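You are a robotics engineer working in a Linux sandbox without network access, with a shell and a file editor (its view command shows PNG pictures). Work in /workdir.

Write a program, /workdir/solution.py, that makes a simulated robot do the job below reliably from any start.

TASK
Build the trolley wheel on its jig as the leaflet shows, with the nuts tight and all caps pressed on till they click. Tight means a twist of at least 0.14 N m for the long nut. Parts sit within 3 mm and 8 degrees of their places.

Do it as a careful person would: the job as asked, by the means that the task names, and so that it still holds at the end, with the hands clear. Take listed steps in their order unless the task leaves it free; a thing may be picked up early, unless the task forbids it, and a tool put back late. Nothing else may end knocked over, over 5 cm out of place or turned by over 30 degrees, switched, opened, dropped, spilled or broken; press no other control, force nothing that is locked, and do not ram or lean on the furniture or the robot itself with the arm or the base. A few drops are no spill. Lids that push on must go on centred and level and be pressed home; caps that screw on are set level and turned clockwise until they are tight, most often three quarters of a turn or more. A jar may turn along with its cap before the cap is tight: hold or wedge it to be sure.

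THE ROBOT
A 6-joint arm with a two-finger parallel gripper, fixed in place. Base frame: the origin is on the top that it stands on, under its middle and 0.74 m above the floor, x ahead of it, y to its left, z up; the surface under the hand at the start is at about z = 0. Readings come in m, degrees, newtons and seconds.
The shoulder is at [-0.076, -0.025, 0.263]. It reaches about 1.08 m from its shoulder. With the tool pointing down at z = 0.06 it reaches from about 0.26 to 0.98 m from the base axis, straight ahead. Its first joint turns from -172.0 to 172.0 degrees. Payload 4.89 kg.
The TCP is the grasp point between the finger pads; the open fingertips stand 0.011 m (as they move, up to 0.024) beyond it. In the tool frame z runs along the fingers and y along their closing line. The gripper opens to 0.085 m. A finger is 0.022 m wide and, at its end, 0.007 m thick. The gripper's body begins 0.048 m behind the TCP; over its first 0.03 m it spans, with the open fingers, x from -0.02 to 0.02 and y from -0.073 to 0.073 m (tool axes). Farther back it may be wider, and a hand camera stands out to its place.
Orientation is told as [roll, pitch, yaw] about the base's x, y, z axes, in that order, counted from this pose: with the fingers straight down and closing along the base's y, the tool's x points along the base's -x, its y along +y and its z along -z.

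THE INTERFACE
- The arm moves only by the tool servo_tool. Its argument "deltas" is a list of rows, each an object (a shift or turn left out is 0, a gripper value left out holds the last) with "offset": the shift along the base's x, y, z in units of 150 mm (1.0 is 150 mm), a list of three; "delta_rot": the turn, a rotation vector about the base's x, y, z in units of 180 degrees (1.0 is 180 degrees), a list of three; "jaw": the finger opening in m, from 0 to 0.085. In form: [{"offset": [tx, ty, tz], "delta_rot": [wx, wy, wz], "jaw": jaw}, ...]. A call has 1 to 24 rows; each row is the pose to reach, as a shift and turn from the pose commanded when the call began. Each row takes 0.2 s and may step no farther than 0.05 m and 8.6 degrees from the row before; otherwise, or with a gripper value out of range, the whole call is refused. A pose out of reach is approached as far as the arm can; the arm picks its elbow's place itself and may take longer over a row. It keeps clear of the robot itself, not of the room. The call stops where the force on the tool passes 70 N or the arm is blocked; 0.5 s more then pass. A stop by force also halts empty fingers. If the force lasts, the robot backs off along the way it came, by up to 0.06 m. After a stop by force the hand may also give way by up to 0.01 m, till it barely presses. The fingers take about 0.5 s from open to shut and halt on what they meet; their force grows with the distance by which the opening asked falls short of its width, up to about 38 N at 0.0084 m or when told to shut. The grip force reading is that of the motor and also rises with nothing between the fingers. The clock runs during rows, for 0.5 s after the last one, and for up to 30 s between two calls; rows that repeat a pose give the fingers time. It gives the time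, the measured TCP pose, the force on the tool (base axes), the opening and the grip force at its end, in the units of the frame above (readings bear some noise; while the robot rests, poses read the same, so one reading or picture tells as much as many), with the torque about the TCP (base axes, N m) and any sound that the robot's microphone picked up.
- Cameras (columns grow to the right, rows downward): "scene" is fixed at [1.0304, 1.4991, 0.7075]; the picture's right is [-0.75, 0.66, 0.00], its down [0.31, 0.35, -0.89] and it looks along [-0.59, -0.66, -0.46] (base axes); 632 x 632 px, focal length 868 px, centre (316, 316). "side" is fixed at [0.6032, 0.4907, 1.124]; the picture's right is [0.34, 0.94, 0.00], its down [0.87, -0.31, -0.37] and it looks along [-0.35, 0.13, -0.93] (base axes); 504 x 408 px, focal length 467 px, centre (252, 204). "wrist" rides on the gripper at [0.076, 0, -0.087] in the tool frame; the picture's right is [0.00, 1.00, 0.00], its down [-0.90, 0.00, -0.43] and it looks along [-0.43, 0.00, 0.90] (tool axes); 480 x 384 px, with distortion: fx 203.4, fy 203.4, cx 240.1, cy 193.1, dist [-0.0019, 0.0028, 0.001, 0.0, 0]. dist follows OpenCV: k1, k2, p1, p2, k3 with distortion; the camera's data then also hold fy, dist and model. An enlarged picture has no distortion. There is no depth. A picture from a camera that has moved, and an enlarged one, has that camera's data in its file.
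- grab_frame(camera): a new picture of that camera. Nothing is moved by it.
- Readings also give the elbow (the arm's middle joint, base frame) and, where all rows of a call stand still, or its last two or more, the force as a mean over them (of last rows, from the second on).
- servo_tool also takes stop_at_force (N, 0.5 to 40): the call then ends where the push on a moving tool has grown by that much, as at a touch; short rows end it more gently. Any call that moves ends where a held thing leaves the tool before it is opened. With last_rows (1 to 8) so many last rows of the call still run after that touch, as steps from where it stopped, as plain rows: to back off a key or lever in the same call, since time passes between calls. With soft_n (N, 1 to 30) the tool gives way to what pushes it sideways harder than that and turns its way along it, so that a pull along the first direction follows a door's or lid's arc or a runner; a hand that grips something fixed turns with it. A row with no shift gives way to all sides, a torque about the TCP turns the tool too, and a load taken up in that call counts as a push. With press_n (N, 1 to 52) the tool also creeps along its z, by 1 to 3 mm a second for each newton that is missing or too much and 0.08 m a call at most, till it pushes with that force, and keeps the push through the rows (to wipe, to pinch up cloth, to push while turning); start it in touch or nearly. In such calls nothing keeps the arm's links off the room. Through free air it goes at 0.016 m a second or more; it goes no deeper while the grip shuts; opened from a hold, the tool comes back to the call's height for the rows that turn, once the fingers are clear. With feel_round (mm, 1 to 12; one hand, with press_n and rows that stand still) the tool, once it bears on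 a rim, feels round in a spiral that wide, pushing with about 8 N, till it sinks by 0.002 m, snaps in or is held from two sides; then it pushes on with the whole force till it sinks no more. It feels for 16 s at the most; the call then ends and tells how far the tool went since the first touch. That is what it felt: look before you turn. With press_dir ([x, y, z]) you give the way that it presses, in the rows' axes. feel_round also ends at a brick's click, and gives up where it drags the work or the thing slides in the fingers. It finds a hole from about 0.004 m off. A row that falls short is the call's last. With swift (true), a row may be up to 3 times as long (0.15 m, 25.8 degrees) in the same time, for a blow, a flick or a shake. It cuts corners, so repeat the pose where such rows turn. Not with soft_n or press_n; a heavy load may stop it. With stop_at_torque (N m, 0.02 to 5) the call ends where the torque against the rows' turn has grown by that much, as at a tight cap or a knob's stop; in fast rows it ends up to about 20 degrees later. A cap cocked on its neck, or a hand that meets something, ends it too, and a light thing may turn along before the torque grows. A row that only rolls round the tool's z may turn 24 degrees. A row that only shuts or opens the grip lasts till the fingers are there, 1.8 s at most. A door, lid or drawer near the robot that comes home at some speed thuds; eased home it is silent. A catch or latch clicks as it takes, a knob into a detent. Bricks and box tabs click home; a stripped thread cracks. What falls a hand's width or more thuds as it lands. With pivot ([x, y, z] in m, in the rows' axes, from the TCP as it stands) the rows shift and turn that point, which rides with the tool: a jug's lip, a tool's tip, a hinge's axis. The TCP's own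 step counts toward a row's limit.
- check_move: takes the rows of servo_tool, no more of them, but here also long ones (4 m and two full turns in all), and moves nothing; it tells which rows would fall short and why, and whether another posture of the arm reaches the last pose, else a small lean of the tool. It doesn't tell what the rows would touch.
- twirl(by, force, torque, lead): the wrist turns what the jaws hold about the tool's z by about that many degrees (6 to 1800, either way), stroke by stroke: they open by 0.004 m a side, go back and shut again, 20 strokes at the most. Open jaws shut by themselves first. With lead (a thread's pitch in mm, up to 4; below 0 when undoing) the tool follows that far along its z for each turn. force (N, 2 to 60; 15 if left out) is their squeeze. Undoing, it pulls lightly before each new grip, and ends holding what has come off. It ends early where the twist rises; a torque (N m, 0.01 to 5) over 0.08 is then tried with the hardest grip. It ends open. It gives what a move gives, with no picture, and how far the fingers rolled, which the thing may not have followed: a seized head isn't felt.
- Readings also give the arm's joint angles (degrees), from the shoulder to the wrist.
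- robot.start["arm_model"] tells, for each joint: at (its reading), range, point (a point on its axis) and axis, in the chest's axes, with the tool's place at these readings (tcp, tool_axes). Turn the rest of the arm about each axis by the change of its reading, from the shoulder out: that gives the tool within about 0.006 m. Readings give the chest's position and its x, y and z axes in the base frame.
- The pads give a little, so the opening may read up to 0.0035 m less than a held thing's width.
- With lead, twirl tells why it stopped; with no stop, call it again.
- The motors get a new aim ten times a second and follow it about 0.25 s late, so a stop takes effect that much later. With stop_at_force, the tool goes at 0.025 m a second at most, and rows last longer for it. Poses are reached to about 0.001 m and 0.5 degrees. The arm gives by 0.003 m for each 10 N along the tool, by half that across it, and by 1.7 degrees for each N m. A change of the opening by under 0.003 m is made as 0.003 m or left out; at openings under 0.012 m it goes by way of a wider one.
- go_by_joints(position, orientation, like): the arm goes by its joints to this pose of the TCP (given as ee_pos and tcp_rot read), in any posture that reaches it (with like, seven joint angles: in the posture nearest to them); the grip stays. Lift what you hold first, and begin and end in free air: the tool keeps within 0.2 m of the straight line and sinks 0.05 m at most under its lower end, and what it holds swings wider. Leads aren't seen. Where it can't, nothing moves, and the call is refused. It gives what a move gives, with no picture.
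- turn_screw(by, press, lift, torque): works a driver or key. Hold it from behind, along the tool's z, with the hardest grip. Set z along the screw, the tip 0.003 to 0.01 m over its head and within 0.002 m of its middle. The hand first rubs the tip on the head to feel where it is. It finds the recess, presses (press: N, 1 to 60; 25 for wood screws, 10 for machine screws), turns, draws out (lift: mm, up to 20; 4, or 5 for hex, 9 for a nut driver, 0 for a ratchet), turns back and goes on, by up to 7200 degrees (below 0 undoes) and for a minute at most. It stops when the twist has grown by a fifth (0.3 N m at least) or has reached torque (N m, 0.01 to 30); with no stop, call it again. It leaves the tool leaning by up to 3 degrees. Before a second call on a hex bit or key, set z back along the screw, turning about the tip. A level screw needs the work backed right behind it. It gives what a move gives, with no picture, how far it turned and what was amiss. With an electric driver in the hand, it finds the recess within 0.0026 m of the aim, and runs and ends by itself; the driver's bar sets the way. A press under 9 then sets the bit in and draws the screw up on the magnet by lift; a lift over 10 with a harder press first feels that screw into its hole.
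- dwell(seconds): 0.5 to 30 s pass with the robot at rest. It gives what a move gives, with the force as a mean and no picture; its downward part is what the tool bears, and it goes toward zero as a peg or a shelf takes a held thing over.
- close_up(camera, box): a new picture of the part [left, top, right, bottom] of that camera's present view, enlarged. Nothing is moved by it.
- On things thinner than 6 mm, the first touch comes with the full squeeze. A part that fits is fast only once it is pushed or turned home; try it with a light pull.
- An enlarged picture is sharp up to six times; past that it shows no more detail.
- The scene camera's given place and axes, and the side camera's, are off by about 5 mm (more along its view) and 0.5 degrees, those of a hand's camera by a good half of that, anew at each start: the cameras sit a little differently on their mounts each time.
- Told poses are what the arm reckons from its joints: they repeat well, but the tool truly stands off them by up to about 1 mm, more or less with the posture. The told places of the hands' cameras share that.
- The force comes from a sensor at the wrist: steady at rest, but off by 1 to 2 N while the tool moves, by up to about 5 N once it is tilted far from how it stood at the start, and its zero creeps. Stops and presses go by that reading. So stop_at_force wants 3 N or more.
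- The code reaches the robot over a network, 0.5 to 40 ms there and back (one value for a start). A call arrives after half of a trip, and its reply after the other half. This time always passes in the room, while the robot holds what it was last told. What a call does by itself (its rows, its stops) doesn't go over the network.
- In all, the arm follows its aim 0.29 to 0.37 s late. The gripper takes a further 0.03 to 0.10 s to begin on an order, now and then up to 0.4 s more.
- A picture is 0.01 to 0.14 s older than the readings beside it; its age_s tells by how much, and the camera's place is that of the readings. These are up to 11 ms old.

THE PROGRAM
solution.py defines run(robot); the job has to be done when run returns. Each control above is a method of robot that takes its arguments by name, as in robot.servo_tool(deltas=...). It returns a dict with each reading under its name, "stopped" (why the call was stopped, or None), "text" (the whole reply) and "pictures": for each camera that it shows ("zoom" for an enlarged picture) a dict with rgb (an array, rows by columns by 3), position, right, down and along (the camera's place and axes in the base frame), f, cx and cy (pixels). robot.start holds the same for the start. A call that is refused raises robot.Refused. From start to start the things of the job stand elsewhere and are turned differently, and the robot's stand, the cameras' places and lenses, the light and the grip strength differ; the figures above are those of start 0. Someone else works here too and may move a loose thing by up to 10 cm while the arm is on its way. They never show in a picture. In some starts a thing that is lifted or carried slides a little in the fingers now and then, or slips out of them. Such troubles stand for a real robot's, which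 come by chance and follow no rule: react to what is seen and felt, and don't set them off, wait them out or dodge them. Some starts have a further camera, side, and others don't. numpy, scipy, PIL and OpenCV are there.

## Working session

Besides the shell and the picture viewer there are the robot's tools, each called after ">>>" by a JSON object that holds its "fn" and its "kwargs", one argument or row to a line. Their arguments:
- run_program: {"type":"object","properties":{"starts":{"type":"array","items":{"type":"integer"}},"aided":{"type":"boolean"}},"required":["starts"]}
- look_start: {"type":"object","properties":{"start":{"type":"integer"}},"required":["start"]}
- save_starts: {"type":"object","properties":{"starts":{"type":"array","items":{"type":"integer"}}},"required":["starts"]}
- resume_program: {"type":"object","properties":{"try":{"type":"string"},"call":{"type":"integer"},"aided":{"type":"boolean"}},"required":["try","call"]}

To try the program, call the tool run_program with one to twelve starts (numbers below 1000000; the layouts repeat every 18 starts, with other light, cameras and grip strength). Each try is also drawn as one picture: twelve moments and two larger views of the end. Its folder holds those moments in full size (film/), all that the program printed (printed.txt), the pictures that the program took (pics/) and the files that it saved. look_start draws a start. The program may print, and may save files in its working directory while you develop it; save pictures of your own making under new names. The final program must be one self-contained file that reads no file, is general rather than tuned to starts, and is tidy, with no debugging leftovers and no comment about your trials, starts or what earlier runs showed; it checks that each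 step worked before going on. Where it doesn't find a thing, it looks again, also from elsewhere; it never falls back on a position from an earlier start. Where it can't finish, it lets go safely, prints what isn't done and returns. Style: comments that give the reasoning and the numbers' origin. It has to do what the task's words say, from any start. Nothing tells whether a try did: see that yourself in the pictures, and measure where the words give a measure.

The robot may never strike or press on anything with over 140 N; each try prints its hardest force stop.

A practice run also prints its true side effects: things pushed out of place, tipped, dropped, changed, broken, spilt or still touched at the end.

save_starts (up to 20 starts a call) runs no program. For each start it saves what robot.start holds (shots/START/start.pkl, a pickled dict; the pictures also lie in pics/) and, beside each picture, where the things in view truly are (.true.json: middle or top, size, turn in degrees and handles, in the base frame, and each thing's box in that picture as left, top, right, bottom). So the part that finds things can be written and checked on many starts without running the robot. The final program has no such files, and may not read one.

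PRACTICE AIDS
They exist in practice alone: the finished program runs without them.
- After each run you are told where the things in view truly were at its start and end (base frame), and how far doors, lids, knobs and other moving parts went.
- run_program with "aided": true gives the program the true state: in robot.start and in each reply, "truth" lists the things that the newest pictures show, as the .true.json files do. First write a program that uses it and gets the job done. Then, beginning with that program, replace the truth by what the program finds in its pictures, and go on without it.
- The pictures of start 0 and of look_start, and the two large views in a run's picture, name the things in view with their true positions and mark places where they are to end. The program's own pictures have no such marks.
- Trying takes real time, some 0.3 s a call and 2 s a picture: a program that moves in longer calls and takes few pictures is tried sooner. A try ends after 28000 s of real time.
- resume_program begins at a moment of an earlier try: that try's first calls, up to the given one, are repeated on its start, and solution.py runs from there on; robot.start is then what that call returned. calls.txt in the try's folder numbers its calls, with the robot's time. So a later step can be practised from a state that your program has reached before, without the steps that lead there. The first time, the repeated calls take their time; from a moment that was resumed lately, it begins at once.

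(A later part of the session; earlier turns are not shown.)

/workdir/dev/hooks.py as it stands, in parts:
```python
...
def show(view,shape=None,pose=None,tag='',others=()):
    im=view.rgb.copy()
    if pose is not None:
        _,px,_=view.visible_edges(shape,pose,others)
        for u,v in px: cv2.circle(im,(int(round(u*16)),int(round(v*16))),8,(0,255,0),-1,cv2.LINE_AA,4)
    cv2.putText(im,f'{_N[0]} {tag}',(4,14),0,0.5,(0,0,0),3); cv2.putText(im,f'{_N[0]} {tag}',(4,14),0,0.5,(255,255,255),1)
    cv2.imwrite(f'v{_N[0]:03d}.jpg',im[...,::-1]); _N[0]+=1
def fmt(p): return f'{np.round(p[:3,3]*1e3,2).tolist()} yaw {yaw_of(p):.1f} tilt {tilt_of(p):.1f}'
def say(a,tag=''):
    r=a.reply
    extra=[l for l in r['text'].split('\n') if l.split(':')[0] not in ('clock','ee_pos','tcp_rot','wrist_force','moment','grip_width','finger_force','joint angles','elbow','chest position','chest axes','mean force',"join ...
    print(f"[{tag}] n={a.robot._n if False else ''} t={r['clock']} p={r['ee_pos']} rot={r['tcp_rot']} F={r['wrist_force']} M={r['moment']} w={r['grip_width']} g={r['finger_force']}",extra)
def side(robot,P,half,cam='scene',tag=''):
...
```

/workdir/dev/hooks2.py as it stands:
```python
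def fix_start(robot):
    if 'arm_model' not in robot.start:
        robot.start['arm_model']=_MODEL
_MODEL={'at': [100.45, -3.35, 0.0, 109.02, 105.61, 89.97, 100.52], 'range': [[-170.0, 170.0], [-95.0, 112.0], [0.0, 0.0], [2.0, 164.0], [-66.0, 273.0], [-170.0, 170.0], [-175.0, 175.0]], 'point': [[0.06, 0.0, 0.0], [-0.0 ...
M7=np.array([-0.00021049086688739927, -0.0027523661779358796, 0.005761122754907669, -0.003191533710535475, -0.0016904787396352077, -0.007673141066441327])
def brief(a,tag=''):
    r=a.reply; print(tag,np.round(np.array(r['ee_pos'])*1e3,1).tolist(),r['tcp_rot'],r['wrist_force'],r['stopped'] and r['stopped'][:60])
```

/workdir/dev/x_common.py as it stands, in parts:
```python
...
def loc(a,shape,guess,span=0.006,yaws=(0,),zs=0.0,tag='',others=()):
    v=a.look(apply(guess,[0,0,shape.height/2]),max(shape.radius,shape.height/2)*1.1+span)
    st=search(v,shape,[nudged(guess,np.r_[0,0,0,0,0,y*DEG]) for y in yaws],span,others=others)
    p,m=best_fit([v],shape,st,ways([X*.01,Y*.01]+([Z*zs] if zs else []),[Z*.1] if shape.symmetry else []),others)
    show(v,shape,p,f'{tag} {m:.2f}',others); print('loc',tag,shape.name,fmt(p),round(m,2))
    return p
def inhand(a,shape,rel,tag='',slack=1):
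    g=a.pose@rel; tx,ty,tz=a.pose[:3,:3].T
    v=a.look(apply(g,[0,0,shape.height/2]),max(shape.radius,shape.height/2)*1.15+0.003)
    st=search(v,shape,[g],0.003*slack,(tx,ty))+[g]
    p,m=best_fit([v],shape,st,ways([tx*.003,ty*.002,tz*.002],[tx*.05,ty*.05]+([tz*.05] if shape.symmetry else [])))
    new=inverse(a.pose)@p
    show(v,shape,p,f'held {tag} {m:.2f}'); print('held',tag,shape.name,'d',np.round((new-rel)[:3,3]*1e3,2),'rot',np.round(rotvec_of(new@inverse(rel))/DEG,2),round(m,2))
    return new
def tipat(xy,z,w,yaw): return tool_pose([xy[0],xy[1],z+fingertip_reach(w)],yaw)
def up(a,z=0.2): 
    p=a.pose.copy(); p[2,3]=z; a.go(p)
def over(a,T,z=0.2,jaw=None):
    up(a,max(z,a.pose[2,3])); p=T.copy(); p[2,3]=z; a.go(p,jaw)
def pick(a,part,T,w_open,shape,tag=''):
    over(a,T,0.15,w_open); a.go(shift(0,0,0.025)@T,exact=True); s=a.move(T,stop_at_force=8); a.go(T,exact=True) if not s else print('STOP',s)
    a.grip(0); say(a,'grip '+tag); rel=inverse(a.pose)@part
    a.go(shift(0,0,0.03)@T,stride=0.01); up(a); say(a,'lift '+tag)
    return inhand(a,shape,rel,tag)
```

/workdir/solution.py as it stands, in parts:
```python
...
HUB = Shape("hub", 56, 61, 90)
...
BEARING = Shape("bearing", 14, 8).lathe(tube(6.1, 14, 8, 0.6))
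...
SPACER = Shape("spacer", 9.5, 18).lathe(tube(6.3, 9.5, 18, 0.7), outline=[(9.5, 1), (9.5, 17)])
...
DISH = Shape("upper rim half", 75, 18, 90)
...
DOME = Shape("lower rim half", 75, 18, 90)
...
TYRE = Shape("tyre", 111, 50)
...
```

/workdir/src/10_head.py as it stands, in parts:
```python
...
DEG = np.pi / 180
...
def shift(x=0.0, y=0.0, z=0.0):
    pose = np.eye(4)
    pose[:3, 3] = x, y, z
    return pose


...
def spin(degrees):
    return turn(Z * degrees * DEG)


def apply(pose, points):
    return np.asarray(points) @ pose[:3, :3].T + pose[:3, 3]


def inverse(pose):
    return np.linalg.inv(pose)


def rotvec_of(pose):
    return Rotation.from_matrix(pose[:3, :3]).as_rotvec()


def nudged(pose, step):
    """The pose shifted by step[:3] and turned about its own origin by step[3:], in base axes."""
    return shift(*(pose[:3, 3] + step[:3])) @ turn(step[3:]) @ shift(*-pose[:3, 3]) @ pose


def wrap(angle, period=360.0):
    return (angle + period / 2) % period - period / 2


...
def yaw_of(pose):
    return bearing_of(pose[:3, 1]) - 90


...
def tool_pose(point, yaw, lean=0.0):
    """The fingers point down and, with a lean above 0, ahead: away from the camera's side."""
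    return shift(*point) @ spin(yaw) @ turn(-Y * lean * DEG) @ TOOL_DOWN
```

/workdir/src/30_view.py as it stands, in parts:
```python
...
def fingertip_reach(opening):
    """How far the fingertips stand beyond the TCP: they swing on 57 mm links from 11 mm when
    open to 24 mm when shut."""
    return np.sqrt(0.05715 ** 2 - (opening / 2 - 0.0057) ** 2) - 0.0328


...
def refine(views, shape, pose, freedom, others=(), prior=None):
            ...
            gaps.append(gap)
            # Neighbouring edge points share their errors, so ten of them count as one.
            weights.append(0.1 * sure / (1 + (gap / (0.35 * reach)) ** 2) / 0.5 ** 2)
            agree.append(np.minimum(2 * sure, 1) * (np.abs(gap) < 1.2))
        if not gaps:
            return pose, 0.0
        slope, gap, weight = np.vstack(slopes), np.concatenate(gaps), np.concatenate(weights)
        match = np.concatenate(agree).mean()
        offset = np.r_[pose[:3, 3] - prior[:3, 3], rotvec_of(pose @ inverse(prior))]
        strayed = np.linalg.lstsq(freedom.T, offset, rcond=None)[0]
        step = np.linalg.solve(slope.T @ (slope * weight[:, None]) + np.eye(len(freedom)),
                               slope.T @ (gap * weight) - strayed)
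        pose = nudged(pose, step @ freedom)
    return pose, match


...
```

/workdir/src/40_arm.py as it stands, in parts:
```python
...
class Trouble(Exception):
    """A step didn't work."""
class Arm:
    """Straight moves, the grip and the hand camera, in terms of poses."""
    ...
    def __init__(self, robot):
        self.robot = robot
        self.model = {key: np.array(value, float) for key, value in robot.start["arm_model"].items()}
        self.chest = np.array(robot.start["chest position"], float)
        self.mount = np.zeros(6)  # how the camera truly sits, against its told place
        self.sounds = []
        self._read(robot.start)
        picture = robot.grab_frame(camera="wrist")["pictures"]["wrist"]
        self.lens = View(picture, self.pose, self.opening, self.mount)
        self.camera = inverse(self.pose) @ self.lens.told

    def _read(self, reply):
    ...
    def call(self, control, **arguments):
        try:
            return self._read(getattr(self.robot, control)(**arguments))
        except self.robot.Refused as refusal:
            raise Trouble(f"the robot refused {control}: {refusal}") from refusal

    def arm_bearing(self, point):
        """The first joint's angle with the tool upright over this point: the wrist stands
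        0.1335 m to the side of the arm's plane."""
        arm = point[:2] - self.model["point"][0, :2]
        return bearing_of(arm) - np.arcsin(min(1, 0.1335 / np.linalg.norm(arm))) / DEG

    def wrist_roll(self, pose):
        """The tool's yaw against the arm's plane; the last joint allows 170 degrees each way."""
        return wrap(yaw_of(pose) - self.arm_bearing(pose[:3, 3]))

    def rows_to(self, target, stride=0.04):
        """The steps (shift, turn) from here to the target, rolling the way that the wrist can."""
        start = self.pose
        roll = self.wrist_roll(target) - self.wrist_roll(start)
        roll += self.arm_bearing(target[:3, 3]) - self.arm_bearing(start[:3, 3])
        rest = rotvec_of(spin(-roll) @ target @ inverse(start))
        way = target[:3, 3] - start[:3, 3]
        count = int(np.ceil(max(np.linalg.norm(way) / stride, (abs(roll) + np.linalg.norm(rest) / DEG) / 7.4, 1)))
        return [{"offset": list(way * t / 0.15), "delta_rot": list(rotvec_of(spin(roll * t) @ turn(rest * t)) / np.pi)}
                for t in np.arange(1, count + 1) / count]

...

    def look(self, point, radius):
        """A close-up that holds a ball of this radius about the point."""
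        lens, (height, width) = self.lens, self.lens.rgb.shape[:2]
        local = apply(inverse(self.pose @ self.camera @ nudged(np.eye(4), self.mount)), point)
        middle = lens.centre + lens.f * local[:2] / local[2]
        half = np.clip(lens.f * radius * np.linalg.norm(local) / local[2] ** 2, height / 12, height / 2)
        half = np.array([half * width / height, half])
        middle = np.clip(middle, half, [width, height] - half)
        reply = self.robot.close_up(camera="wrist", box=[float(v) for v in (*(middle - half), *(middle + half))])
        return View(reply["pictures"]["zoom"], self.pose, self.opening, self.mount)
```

```bash
cd /workdir; head -18 runs/008_start7/printed.txt | cut -c1-200; head -3 runs/008_start7/calls.txt
```

```text
[start] n= t=110.1 p=[0.2004, 0.5306, 0.1399] rot=[0.1, -0.4, 90.0] F=[0.2, 0.8, -0.4] M=[-0.12, 0.04, 0.0] w=0.0604 g=0.2 ['5.49 times; it has an f, cx and cy of its own']
corr [200.3, 501.3, 140.0] [0.2, 0.1, 90.0] [0.2, 0.8, -1.3] None
corr [200.0, 500.3, 140.3] [-0.3, 0.3, 90.0] [0.1, 1.1, -1.0] None
corr [200.0, 500.3, 140.3] [0.1, -0.3, 90.0] [-0.1, 0.6, -0.7] None
corr [200.1, 500.4, 139.2] [0.2, 0.2, 90.0] [0.4, 1.1, -0.9] None
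corr [200.0, 501.1, 139.6] [-0.2, -0.1, 90.0] [0.6, 0.4, -0.9] None
still [200.1, 500.6, 139.9] [-0.2, -0.1, 90.0] [0.0, 0.6, -1.1] None
still [200.0, 500.6, 139.9] [-0.2, -0.1, 90.0] [0.4, 0.6, -1.1] None
still [200.1, 500.6, 139.9] [-0.2, -0.1, 90.0] [0.4, 0.6, -0.9] None
+0.2x [200.0, 500.7, 139.9] [-0.2, -0.1, 90.0] [0.2, 0.7, -1.2] None
+0.2x [200.1, 500.6, 139.9] [-0.2, -0.1, 90.0] [0.3, 0.8, -1.2] None
+0.2x [200.9, 500.2, 140.0] [-0.2, -0.1, 90.0] [0.3, 0.5, -1.1] None
+0.2x [200.9, 500.2, 140.0] [-0.2, -0.1, 90.0] [0.2, 0.6, -1.4] None
+0.2x [200.9, 500.2, 140.0] [-0.2, -0.1, 90.0] [0.3, 0.5, -1.1] None
+0.2x [200.9, 500.2, 140.0] [-0.2, -0.1, 90.0] [0.4, 0.8, -1.1] None
+0.2x [201.9, 500.6, 140.1] [-0.2, 0.0, 90.0] [0.4, 0.3, -1.4] None
+0.2x [201.8, 500.7, 140.1] [-0.2, -0.1, 90.0] [0.2, 0.5, -1.2] None
-0.2x [201.9, 500.7, 140.1] [-0.2, -0.1, 90.0] [0.3, 0.5, -1.2] None
1 0.0 s grab_frame
2 1.3 s servo_tool
3 3.6 s servo_tool
```

```bash
cd /workdir; python3 - <<'EOF'
s=open('src/40_arm.py').read()
a=s.index("    def rows_to"); b=s.index("    def look(")
s=s[:a]+'''    def path_to(self, target, stride):
        """Evenly spaced poses from the aim to the target, rolling the way that the wrist can."""
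        start = self.aim
        roll = self.wrist_roll(target) - self.wrist_roll(start)
        roll += self.arm_bearing(target[:3, 3]) - self.arm_bearing(start[:3, 3])
        rest = rotvec_of(spin(-roll) @ target @ inverse(start))
        way = target[:3, 3] - start[:3, 3]
        count = int(np.ceil(max(np.linalg.norm(way) / stride, (abs(roll) + np.linalg.norm(rest) / DEG) / 7.4, 1)))
        return [nudged(nudged(start, np.r_[way, rest] * t), np.r_[0, 0, 0, Z * roll * DEG * t])
                for t in np.arange(1, count + 1) / count]

    def follow(self, path, jaw=None, **options):
        """Run through the poses. Gives why the robot stopped early, or None."""
        grip = {} if jaw is None else {"jaw": float(np.clip(jaw, 0, self.OPEN))}
        for first in range(0, len(path), 24):
            piece = path[first:first + 24]
            steps = [step_between(self.aim, pose) for pose in piece]
            rows = [{"offset": list(step[:3] / 0.15), "delta_rot": list(step[3:] / np.pi), **grip} for step in steps]
            stopped = self.call("servo_tool", deltas=rows, **options)["stopped"]
            if stopped or "press_n" in options or self.error(piece[-1]) > 0.008:
                self.aim = self.pose
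                return stopped
            self.aim = piece[-1]
        return None

    def move(self, target, jaw=None, stride=0.04, **options):
        return self.follow(self.path_to(target, stride), jaw, **options)

    def error(self, target):
        return np.linalg.norm(target[:3, 3] - self.pose[:3, 3])

    def go(self, target, jaw=None, stride=0.04, exact=False):
        """A move through free air that has to arrive; an exact one is trimmed to 0.35 mm."""
        stopped = self.move(target, jaw, stride)
        for _ in range(4):
            if stopped or self.error(target) > 0.03:
                raise Trouble(f"the arm didn't get to {np.round(target[:3, 3], 3)}: {stopped or 'out of reach'}")
            # Part of what is left over is lasting sag, so the aim is drawn toward the reading.
            self.aim = nudged(self.aim, 0.6 * step_between(self.aim, self.pose))
            if self.error(target) < (0.00035 if exact else 0.002):
                break
            # The joints stick for steps under about 1 mm: step aside and come back instead.
            aside = shift(*apply(spin(self.arm_bearing(target[:3, 3])), [-0.002, 0.002, 0.002])) @ target
            stopped = self.follow(self.path_to(aside, stride) + [aside, target])

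    def grip(self, opening):
        self.call("servo_tool", deltas=[{"jaw": float(np.clip(opening, 0, self.OPEN))}])
        return self.opening

    def press(self, force, **options):
        """Creep along the fingers until they push with this force."""
        return self.follow([self.aim] * 3, press_n=force, **options)

'''+s[b:]
s=s.replace("        self._read(robot.start)\n","        self._read(robot.start)\n        self.aim = self.pose  # the pose that the robot was last told to hold\n")
open('src/40_arm.py','w').write(s)
s=open('src/10_head.py').read()
s=s.replace('''def wrap(''','''def step_between(start, end):
    return np.r_[end[:3, 3] - start[:3, 3], rotvec_of(end @ inverse(start))]


def wrap(''')
open('src/10_head.py','w').write(s)
s=open('src/30_view.py').read()
s=s.replace('''        offset = np.r_[pose[:3, 3] - prior[:3, 3], rotvec_of(pose @ inverse(prior))]
        strayed = np.linalg.lstsq(freedom.T, offset, rcond=None)[0]''','''        strayed = np.linalg.lstsq(freedom.T, step_between(prior, pose), rcond=None)[0]''')
open('src/30_view.py','w').write(s)
s=open('dev/x_common.py').read()
s=s.replace("p=a.pose.copy(); p[2,3]=z; a.go(p)","p=a.aim.copy(); p[2,3]=z; a.go(p)")
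s=s.replace("s=a.move(T,stop_at_force=8); a.go(T,exact=True) if not s else print('STOP',s)","s=a.move(T,stop_at_force=8); print('  pick err',np.round(step_between(T,a.pose)[:3]*1e3,1),s)")
open('dev/x_common.py','w').write(s)
EOF
cat > dev/exp6.py <<'EOF'
def run(robot):
    fix_start(robot); a=Arm(robot); a.mount=M7; J=np.array([0.20014,0.50046,0])
    def push(z0,tag):
        up(a,0.15); a.go(tipat(J,z0+0.003,0.0135,90),jaw=0.0135,exact=True); brief(a,'pre')
        a.press(45); say(a,'press '+tag); print('tip z',a.pose[2,3]-fingertip_reach(a.opening)); up(a,0.15)
    push(0.094,'b1')
    for name,shape,xy,tip,z0 in (('sp',SPACER,(0.395,0.354),0.008,0.104),('b2',BEARING,(0.347,0.583),0.003,0.094)):
        over(a,tool_pose([xy[0],xy[1]+0.02,0.08],90),0.18,0.06); a.go(tool_pose([xy[0],xy[1]+0.02,0.08],90))
        p=loc(a,shape,shift(*xy,0)); w=2*shape.radius
        rel=pick(a,p,tipat(p[:3,3],tip,w,90),w+0.012,shape,name)
        T=tool_pose([0,0,0],90); T=shift(*(J+[0,0,0.097]-(T@rel)[:3,3]))@T
        over(a,T,0.18); a.go(T,exact=True)
        s=a.move(shift(0,0,-0.025)@T,stop_at_force=8); brief(a,name+' down'); print(fmt(a.pose@rel))
        a.grip(w+0.008); push(z0,name)
        a.go(tool_pose(J+[0,0.03,0.14],90),jaw=0.06); show(a.look(J+[0,0,0.08],0.025),tag='after '+name)
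    a.go(tool_pose(J+[0,0.02,0.15],90),jaw=0.085)
    hub=loc(a,HUB,shift(J[0],J[1],0.0455)@spin(45),zs=0.005,tag='on jig')
    def big(shape,xy,yaw,r_in,r_out,tipz,zrel,zseat,tag):
        # tool y points from the grasp away from the part's middle or towards it
        d=apply(spin(yaw),Y); c=np.array([*xy,0]); toward=np.sign(d@(np.array([0.06,0,0])-c)) if shape is not TYRE else -np.sign(d@(np.array([0.06,0,0])-c))
        g=c+toward*d*(r_in+r_out)/2
        over(a,tool_pose(g+[0,0,0.14],yaw),0.22,0.085); a.go(tool_pose(g+[0,0,0.14 if shape is not TYRE else 0.2],yaw))
        p=loc(a,shape,shift(*xy,0),yaws=range(0,90,4) if shape.symmetry else (0,),tag=tag); c=p[:3,3]; g=c+toward*d*(r_in+r_out)/2; w=r_out-r_in
        rel=pick(a,p,tipat(g,tipz,w,yaw),w+(0.01 if shape is not TYRE else 0.024),shape,tag); side(robot,(a.pose@rel)[:3,3],0.13)
        tgt=shift(0,0,zrel)@hub
        if shape.symmetry: tgt=min((tgt@spin(90*k) for k in range(4)),key=lambda t:abs(wrap(yaw_of(t@inverse(rel))-yaw)))
        else: tgt=shift(*tgt[:3,3])@spin(yaw_of(a.pose@rel))
        T=tgt@inverse(rel); over(a,T,0.24); a.go(shift(0,0,0.04)@T,exact=True); rel=inhand(a,shape,rel,'above'); T=tgt@inverse(rel); a.go(shift(0,0,0.025)@T,exact=True)
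        s=a.move(T,stop_at_force=8); say(a,tag+' down'); print(fmt(a.pose@rel),fmt(tgt)); side(robot,J+[0,0,0.09],0.13)
        a.grip(a.opening+0.005); say(a,'open'); side(robot,J+[0,0,0.09],0.13); up(a,0.2); a.go(tool_pose(J+[0,0.02,0.2],90),jaw=0.085)
        loc(a,shape,shift(0,0,zseat-zrel)@tgt,zs=0.005,tag='seated')
    big(DOME,(0.128,0.915),175,0.0172,0.067,0.010,0.036,0.0026,'dome')
    big(TYRE,(0.119,0.233),150,0.067,0.111,0.017,0.006,-0.0044,'tyre')
    big(DISH,(0.336,0.933),163,0.062,0.075,0.006,0.036,0.0206,'dish')
EOF
cat src/*.py dev/hooks.py dev/hooks2.py dev/x_common.py dev/exp6.py > solution.py; python3 -c "import solution"
```

```text
(no output)
```

>>> {"fn": "resume_program", "kwargs": {
  "try": "runs/007_start7",
  "call": 95
}}

```text
start 7: the program crashed; ended at 261 s after 131 calls; force stops 0; side effects: sw tyre is still touched; picture: runs/009_start7/film.png
truly, at the start (base frame, m): studded hub middle [0.097, 0.606, 0.031], turned 168.0 degrees; sealed bearing middle [0.082, 0.458, 0.004], turned 37.0 degrees; sealed bearing middle [0.347, 0.583, 0.004], turned -163.0 degrees; spacer tube middle [0.395, 0.354, 0.009], turned 157.0 degrees; rim half middle [0.128, 0.915, 0.009], turned 101.0 degrees; rim half middle [0.336, 0.933, 0.009], turned 116.0 degrees; solid tyre middle [0.119, 0.233, 0.025], turned 91.0 degrees; flat washer middle [0.367, 0.653, 0.019], turned 90.0 degrees; flat washer middle [0.319, 0.653, 0.019], turned 90.0 degrees; flat washer middle [0.271, 0.653, 0.019], turned 90.0 degrees; flat washer middle [0.223, 0.653, 0.019], turned 90.0 degrees; long nut middle [0.339, 0.786, 0.009], turned -83.0 degrees; stud cap middle [0.147, 0.717, 0.009], turned -82.0 degrees; long nut middle [0.317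, 0.349, 0.009], turned -19.0 degrees; stud cap middle [0.276, 0.577, 0.009], turned -153.0 degrees; long nut middle [0.345, 0.453, 0.009], turned -91.0 degrees
truly, at the end (base frame, m): studded hub middle [0.2, 0.5, 0.077], turned 90.0 degrees; sealed bearing middle [0.2, 0.5, 0.061], turned -52.0 degrees; sealed bearing middle [0.2, 0.5, 0.087], turned -164.0 degrees; spacer tube middle [0.2, 0.5, 0.074], turned 162.0 degrees; rim half middle [0.2, 0.5, 0.058], turned 89.0 degrees; rim half middle [0.336, 0.933, 0.009], turned 116.0 degrees; solid tyre middle [0.117, 0.236, 0.181], turned 89.0 degrees; flat washer middle [0.367, 0.653, 0.019], turned 90.0 degrees; flat washer middle [0.319, 0.653, 0.019], turned 90.0 degrees; flat washer middle [0.271, 0.653, 0.019], turned 90.0 degrees; flat washer middle [0.223, 0.653, 0.019], turned 90.0 degrees; long nut middle [0.339, 0.786, 0.009], turned -83.0 degrees; stud cap middle [0.147, 0.717, 0.009], turned -82.0 degrees; long nut middle [0.317, 0.349, 0.009], turned -19.0 degrees; stud cap middle [0.276, 0.577, 0.009], turned -153.0 degrees; long nut middle [0.345, 0.453, 0.009], turned -91.0 degrees
t 0.0 0.95
loc dome lower rim half [127.79, 915.28, 0.0] yaw 56.0 tilt 0.0 0.98
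  pick err [-0.   0.2 -0.4] None
[grip dome] n= t=215.6 p=[0.1241, 0.8732, 0.031] rot=[0.4, 0.0, 175.0] F=[0.2, -0.5, -1.1] M=[0.12, 0.06, 0.04] w=0.0492 g=40.4 []
[lift dome] n= t=218.6 p=[0.1241, 0.8726, 0.1997] rot=[0.1, 0.1, 175.0] F=[0.1, 0.7, -3.4] M=[-0.19, 0.05, 0.01] w=0.0492 g=40.7 []
held dome lower rim half d [0.22 0.09 0.53] rot [ 0.06 -0.41  0.18] 0.87
held above lower rim half d [-0.44 -0.73 -0.42] rot [ 2.1  -0.7   1.99] 0.88
[dome down] n= t=236.9 p=[0.1901, 0.4604, 0.1142] rot=[2.8, 0.9, 166.2] F=[0.6, 0.1, -2.5] M=[-0.11, 0.12, 0.02] w=0.0488 g=39.4 []
[200.3, 500.67, 81.31] yaw 45.0 tilt 0.3 [199.99, 500.38, 81.49] yaw 45.1 tilt 0.0
[open] n= t=238.4 p=[0.1901, 0.4604, 0.1142] rot=[2.8, 0.9, 166.2] F=[0.8, 0.3, -0.5] M=[-0.06, 0.13, 0.02] w=0.0543 g=0.0 []
loc seated lower rim half [200.12, 499.58, 47.85] yaw 44.8 tilt 0.0 0.74
loc tyre tyre [119.38, 233.97, 0.0] yaw 0.0 tilt 0.0 0.68
  pick err [-0.1  0.  -0.1] None
[grip tyre] n= t=257.6 p=[0.1641, 0.3117, 0.0383] rot=[-0.5, 0.0, 150.0] F=[1.0, 1.0, -0.9] M=[0.3, -0.11, 0.02] w=0.0428 g=40.5 []
[lift tyre] n= t=260.3 p=[0.1635, 0.311, 0.1998] rot=[0.1, -0.1, 149.9] F=[0.1, 0.2, -6.6] M=[0.34, -0.19, 0.01] w=0.0452 g=40.7 []
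held tyre tyre d [ 0.3  -2.71 -0.01] rot [ 0.27 -0.44  0.  ] 0.16
Traceback (most recent call last):
  File "solution.py", line 605, in run
    big(TYRE,(0.119,0.233),150,0.067,0.111,0.017,0.006,-0.0044,'tyre')
    ~~~^^^^^^^^^^^^^^^^^^^^^^^^^^^^^^^^^^^^^^^^^^^^^^^^^^^^^^^^^^^^^^^
  File "solution.py", line 600, in big
    T=tgt@inverse(rel); over(a,T,0.24); a.go(shift(0,0,0.04)@T,exact=True); rel=inhand(a,shape,rel,'above'); T=tgt@inverse(rel); a.go(shift(0,0,0.025)@T,exact=True)
                        ~~~~^^^^^^^^^^
  File "solution.py", line 567, in over
    up(a,max(z,a.pose[2,3])); p=T.copy(); p[2,3]=z; a.go(p,jaw)
    ~~^^^^^^^^^^^^^^^^^^^^^^
  File "solution.py", line 565, in up
    p=a.aim.copy(); p[2,3]=z; a.go(p)
                              ~~~~^^^
  File "solution.py", line 465, in go
    raise Trouble(f"the arm didn't get to {np.round(target[:3, 3], 3)}: {stopped or 'out of reach'}")
<run_path>.Trouble: the arm didn't get to [0.164 0.311 0.24 ]: out of reach
```

```bash
cd /workdir && ls && ls src dev runs && cat src/10_head.py src/20_shapes.py
```

```text
dev
pics
runs
shots
solution.py
src
start0
tmp
dev:
base0.py
cal0.py
exp1.py
exp2.py
exp3.py
exp4.py
exp5.py
exp6.py
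hooks.py
hooks2.py
lib.py
meas0.py
meas1.py
meas2.py
mont.py
rect0.py
x_common.py

runs:
001_start0
003_start0
004_start7
005_start7
006_start0
006_start1
006_start11
006_start12
006_start13
006_start14
006_start15
006_start2
006_start3
006_start4
006_start5
006_start6
007_start7
008_start7
009_start7

src:
10_head.py
20_shapes.py
30_view.py
40_arm.py
"""Build the trolley wheel on its jig."""
import numpy as np
import cv2
from scipy.optimize import least_squares
from scipy.spatial.transform import Rotation

MM = 1e-3
DEG = np.pi / 180
X, Y, Z = np.eye(3)


# ---------------------------------------------------------------- poses (4 x 4 matrices)

def shift(x=0.0, y=0.0, z=0.0):
    pose = np.eye(4)
    pose[:3, 3] = x, y, z
    return pose


def turn(rotvec):
    pose = np.eye(4)
    pose[:3, :3] = Rotation.from_rotvec(rotvec).as_matrix()
    return pose


def spin(degrees):
    return turn(Z * degrees * DEG)


def apply(pose, points):
    return np.asarray(points) @ pose[:3, :3].T + pose[:3, 3]


def inverse(pose):
    return np.linalg.inv(pose)


def rotvec_of(pose):
    return Rotation.from_matrix(pose[:3, :3]).as_rotvec()


def nudged(pose, step):
    """The pose shifted by step[:3] and turned about its own origin by step[3:], in base axes."""
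    return shift(*(pose[:3, 3] + step[:3])) @ turn(step[3:]) @ shift(*-pose[:3, 3]) @ pose


def step_between(start, end):
    return np.r_[end[:3, 3] - start[:3, 3], rotvec_of(end @ inverse(start))]


def wrap(angle, period=360.0):
    return (angle + period / 2) % period - period / 2


def bearing_of(vector):
    return np.arctan2(vector[1], vector[0]) / DEG


def yaw_of(pose):
    return bearing_of(pose[:3, 1]) - 90


def tilt_of(pose):
    return np.arccos(np.clip(pose[2, 2], -1, 1)) / DEG


def apart(a, b):
    """Level distance between two poses."""
    return np.linalg.norm(a[:2, 3] - b[:2, 3])


TOOL_DOWN = np.diag([-1.0, 1.0, -1.0, 1.0])


def tool_pose(point, yaw, lean=0.0):
    """The fingers point down and, with a lean above 0, ahead: away from the camera's side."""
    return shift(*point) @ spin(yaw) @ turn(-Y * lean * DEG) @ TOOL_DOWN


# ---------------------------------------------------------------- the parts' shapes

class Shape:
    """A part as the edges that a camera sees of it and as solids that hide edges.

    Sizes are given in mm. The origin is the middle of the foot and z is the part's axis.
    """
    CELL = 0.1  # mm, the grid on which a solid's section is drawn

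    def __init__(self, name, radius, height, symmetry=0):
        self.name, self.radius, self.height = name, radius * MM, height * MM
        self.symmetry = symmetry  # degrees after which it looks the same; 0 if it is round
        self.points, self.tangents = np.zeros((0, 3)), np.zeros((0, 3))
        self.flanks, self.solids = np.zeros((0, 6)), []

    def _edge(self, points, tangents):
        self.points = np.vstack([self.points, points * MM])
        self.tangents = np.vstack([self.tangents, tangents])

    def _section(self, polygon):
        low = polygon.min(0) - 2 * self.CELL
        cells = np.round((polygon - low) / self.CELL).astype(np.int32)
        grid = cv2.fillPoly(np.zeros(cells.max(0)[::-1] + 3, np.uint8), [cells], 1)
        grid = cv2.erode(grid, np.ones((3, 3), np.uint8)) > 0

        def contains(a, b):
            col = np.clip((a / MM - low[0]) / self.CELL + 0.5, 0, grid.shape[1] - 1).astype(int)
            row = np.clip((b / MM - low[1]) / self.CELL + 0.5, 0, grid.shape[0] - 1).astype(int)
            return grid[row, col]
        return contains

    def rings(self, circles, at=((0, 0),)):
        """Sharp circular edges, each as (radius, height)."""
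        for x, y in at:
            for radius, z in circles:
                angle = np.linspace(0, 2 * np.pi, int(np.clip(16 * radius ** 0.5, 24, 96)), False)
                cos, sin = np.cos(angle), np.sin(angle)
                self._edge(np.c_[x + radius * cos, y + radius * sin, z + 0 * cos], np.c_[-sin, cos, 0 * cos])
        return self

    def lathe(self, profile, at=((0, 0),), outline=()):
        """A turned solid from its (radius, height) profile; outline lists stretches of that
        profile, bottom to top, whose silhouette counts as an edge."""
        contains = self._section(np.array(profile, float))
        for x, y in at:
            self.solids.append(lambda p, x=x * MM, y=y * MM:
                               contains(np.hypot(p[..., 0] - x, p[..., 1] - y), p[..., 2]))
            for (r0, z0), (r1, z1) in zip(outline, outline[1:]):
                length = np.hypot(r1 - r0, z1 - z0)
                count = int(np.clip(length, 1, 10))
                for t in (np.arange(count) + 0.5) / count:
                    place = np.array([x, y, r0 + t * (r1 - r0), z0 + t * (z1 - z0)]) * MM
                    self.flanks = np.vstack([self.flanks, [*place, (z1 - z0) / length, (r0 - r1) / length]])
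        return self

    def line(self, a, b, count):
        a, b = np.array(a, float), np.array(b, float)
        along = np.linspace(0.12, 0.88, count)[:, None]
        self._edge(a + along * (b - a), np.tile((b - a) / np.linalg.norm(b - a), (count, 1)))
        return self

    def prism(self, polygon, bottom, top, levels, uprights=0):
        polygon = np.array(polygon, float)
        contains = self._section(polygon)
        self.solids.append(lambda p: contains(p[..., 0], p[..., 1])
                           & (p[..., 2] > (bottom + 0.1) * MM) & (p[..., 2] < (top - 0.1) * MM))
        for a, b in zip(polygon, np.roll(polygon, 1, 0)):
            for z in levels:
                self.line([*a, z], [*b, z], 8)
            if uprights:
                self.line([*a, bottom], [*a, top], uprights)
        return self

    def contains(self, points):
        return np.any([solid(points) for solid in self.solids], axis=0)

    def edges(self, eye):
        """Edge points and their directions for an eye at this place in the part's own frame."""
        x, y, radius, z, out, up = self.flanks.T
        # A silhouette is where the surface's normal is square to the line of sight.
        with np.errstate(divide="ignore", invalid="ignore"):
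            cosine = (out * radius - up * (eye[2] - z)) / (out * np.hypot(eye[0] - x, eye[1] - y))
        points, tangents = [self.points], [self.tangents]
        seen = np.abs(cosine) < 1
        for side in (1, -1):
            angle = np.arctan2(eye[1] - y, eye[0] - x) + side * np.arccos(np.clip(cosine, -1, 1))
            point = np.c_[x + radius * np.cos(angle), y + radius * np.sin(angle), z][seen]
            tangent = np.cross(np.c_[out * np.cos(angle), out * np.sin(angle), up][seen], point - eye)
            points.append(point)
            tangents.append(tangent / np.linalg.norm(tangent, axis=1, keepdims=True))
        return np.vstack(points), np.vstack(tangents)


def circle_of(radius, count, start=0.0):
    angles = (start + np.arange(count) * 360 / count) * DEG
    return radius * np.c_[np.cos(angles), np.sin(angles)]


def tube(inner, outer, height, chamfer):
    return [(inner + chamfer, 0), (outer - chamfer, 0), (outer, chamfer), (outer, height - chamfer),
            (outer - chamfer, height), (inner + chamfer, height), (inner, height - chamfer), (inner, chamfer)]


# All sizes were measured by fitting circles and lines to calibrated close-ups of the parts.
STUDS = circle_of(44, 4)

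JIG = Shape("jig", 56, 93, 90)
for _quarter in range(4):  # the yellow blocks; the slots between them lie along x and y
    _block = [(30, -16.3, 0), (45.7, -30.2, 0), (55, 0, 0), (45.7, 30.2, 0), (30, 16.3, 0)]
    JIG.prism(apply(spin(45 + 90 * _quarter), _block)[:, :2], 44, 54.5, [54.5])
JIG.lathe([(0, 44), (6, 44), (6, 90.5), (4.4, 93), (0, 93)]).rings([(4.4, 93)])

HUB = Shape("hub", 56, 61, 90)
HUB.lathe([(6.2, 6), (20, 6), (20, 11), (56, 11), (56, 17), (55.4, 17.6), (20, 17.6), (20, 38.8), (18.8, 40),
           (15.4, 40), (14.2, 38.8), (14.2, 6.5), (6.2, 6.5)])
HUB.rings([(55.4, 17.6), (18.8, 40), (15.4, 40)])
HUB.lathe([(0, 17), (4, 17), (4, 59.5), (3, 61), (0, 61)], STUDS, [(4, 30), (4, 59)]).rings([(3, 61)], STUDS)

BEARING = Shape("bearing", 14, 8).lathe(tube(6.1, 14, 8, 0.6))
BEARING.rings([(13.4, 8), (12.3, 8), (11.6, 7.1), (8.4, 7.1), (7.7, 8), (6.8, 8)])

SPACER = Shape("spacer", 9.5, 18).lathe(tube(6.3, 9.5, 18, 0.7), outline=[(9.5, 1), (9.5, 17)])
SPACER.rings([(8.8, 18), (7, 18), (9.5, 17.3), (9.5, 0.7)])

WASHER = Shape("washer", 11, 3).lathe(tube(4.5, 11, 3, 0.7)).rings([(10.3, 3), (5.2, 3)])

DISH = Shape("upper rim half", 75, 18, 90)
DISH.lathe([(20.4, 0), (64.4, 0), (67, 2.8), (67, 15), (75, 15), (75, 18), (63, 18), (63, 3), (20.4, 3)])
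DISH.rings([(20.4, 3), (63, 18), (75, 18)]).rings([(4.75, 3)], STUDS)

DOME = Shape("lower rim half", 75, 18, 90)
DOME.lathe([(20.4, 18), (64.4, 18), (67, 15.2), (67, 3), (75, 3), (75, 0), (63, 0), (63, 15), (20.4, 15)])
DOME.rings([(20.4, 18), (64.4, 18), (75, 3)]).rings([(4.75, 18)], STUDS)

_TREAD = [(102.4, 5.5), (108.4, 13.5), (111, 25), (108.4, 36.5), (102.4, 44.5)]
TYRE = Shape("tyre", 111, 50)
TYRE.lathe([(68, 12), (70, 10), (77, 10), (79.2, 6), (89, 0), *_TREAD, (89, 50), (79.2, 44), (77, 40), (70, 40),
            (68, 38)]).rings([(68, 12), (68, 38), (108.4, 36.5), (102.4, 44.5), (79.2, 44)])

NUT = Shape("nut", 9.8, 24, 60).prism(circle_of(17 / 3 ** 0.5, 6), 0, 24, [0, 24], 12).rings([(4.3, 24), (4.3, 0)])

_CAP_SIDE = [(8.5, 0.5), (8.5, 11.5), (8.2, 13), (7.4, 14.5), (6.2, 15.7), (4.5, 16.5), (2, 17)]
STUD_CAP = Shape("stud cap", 8.5, 17).lathe([(0, 0), (8, 0), *_CAP_SIDE, (0, 17)], outline=_CAP_SIDE)
STUD_CAP.rings([(8.5, 0.5)])

HUB_CAP = Shape("hub cap", 23, 20).lathe([(0, 0), (23, 0), (23, 17), (21, 19), (0, 20)], outline=[(23, 0), (23, 17)])
HUB_CAP.rings([(23, 0), (23, 17), (21, 19)])
```

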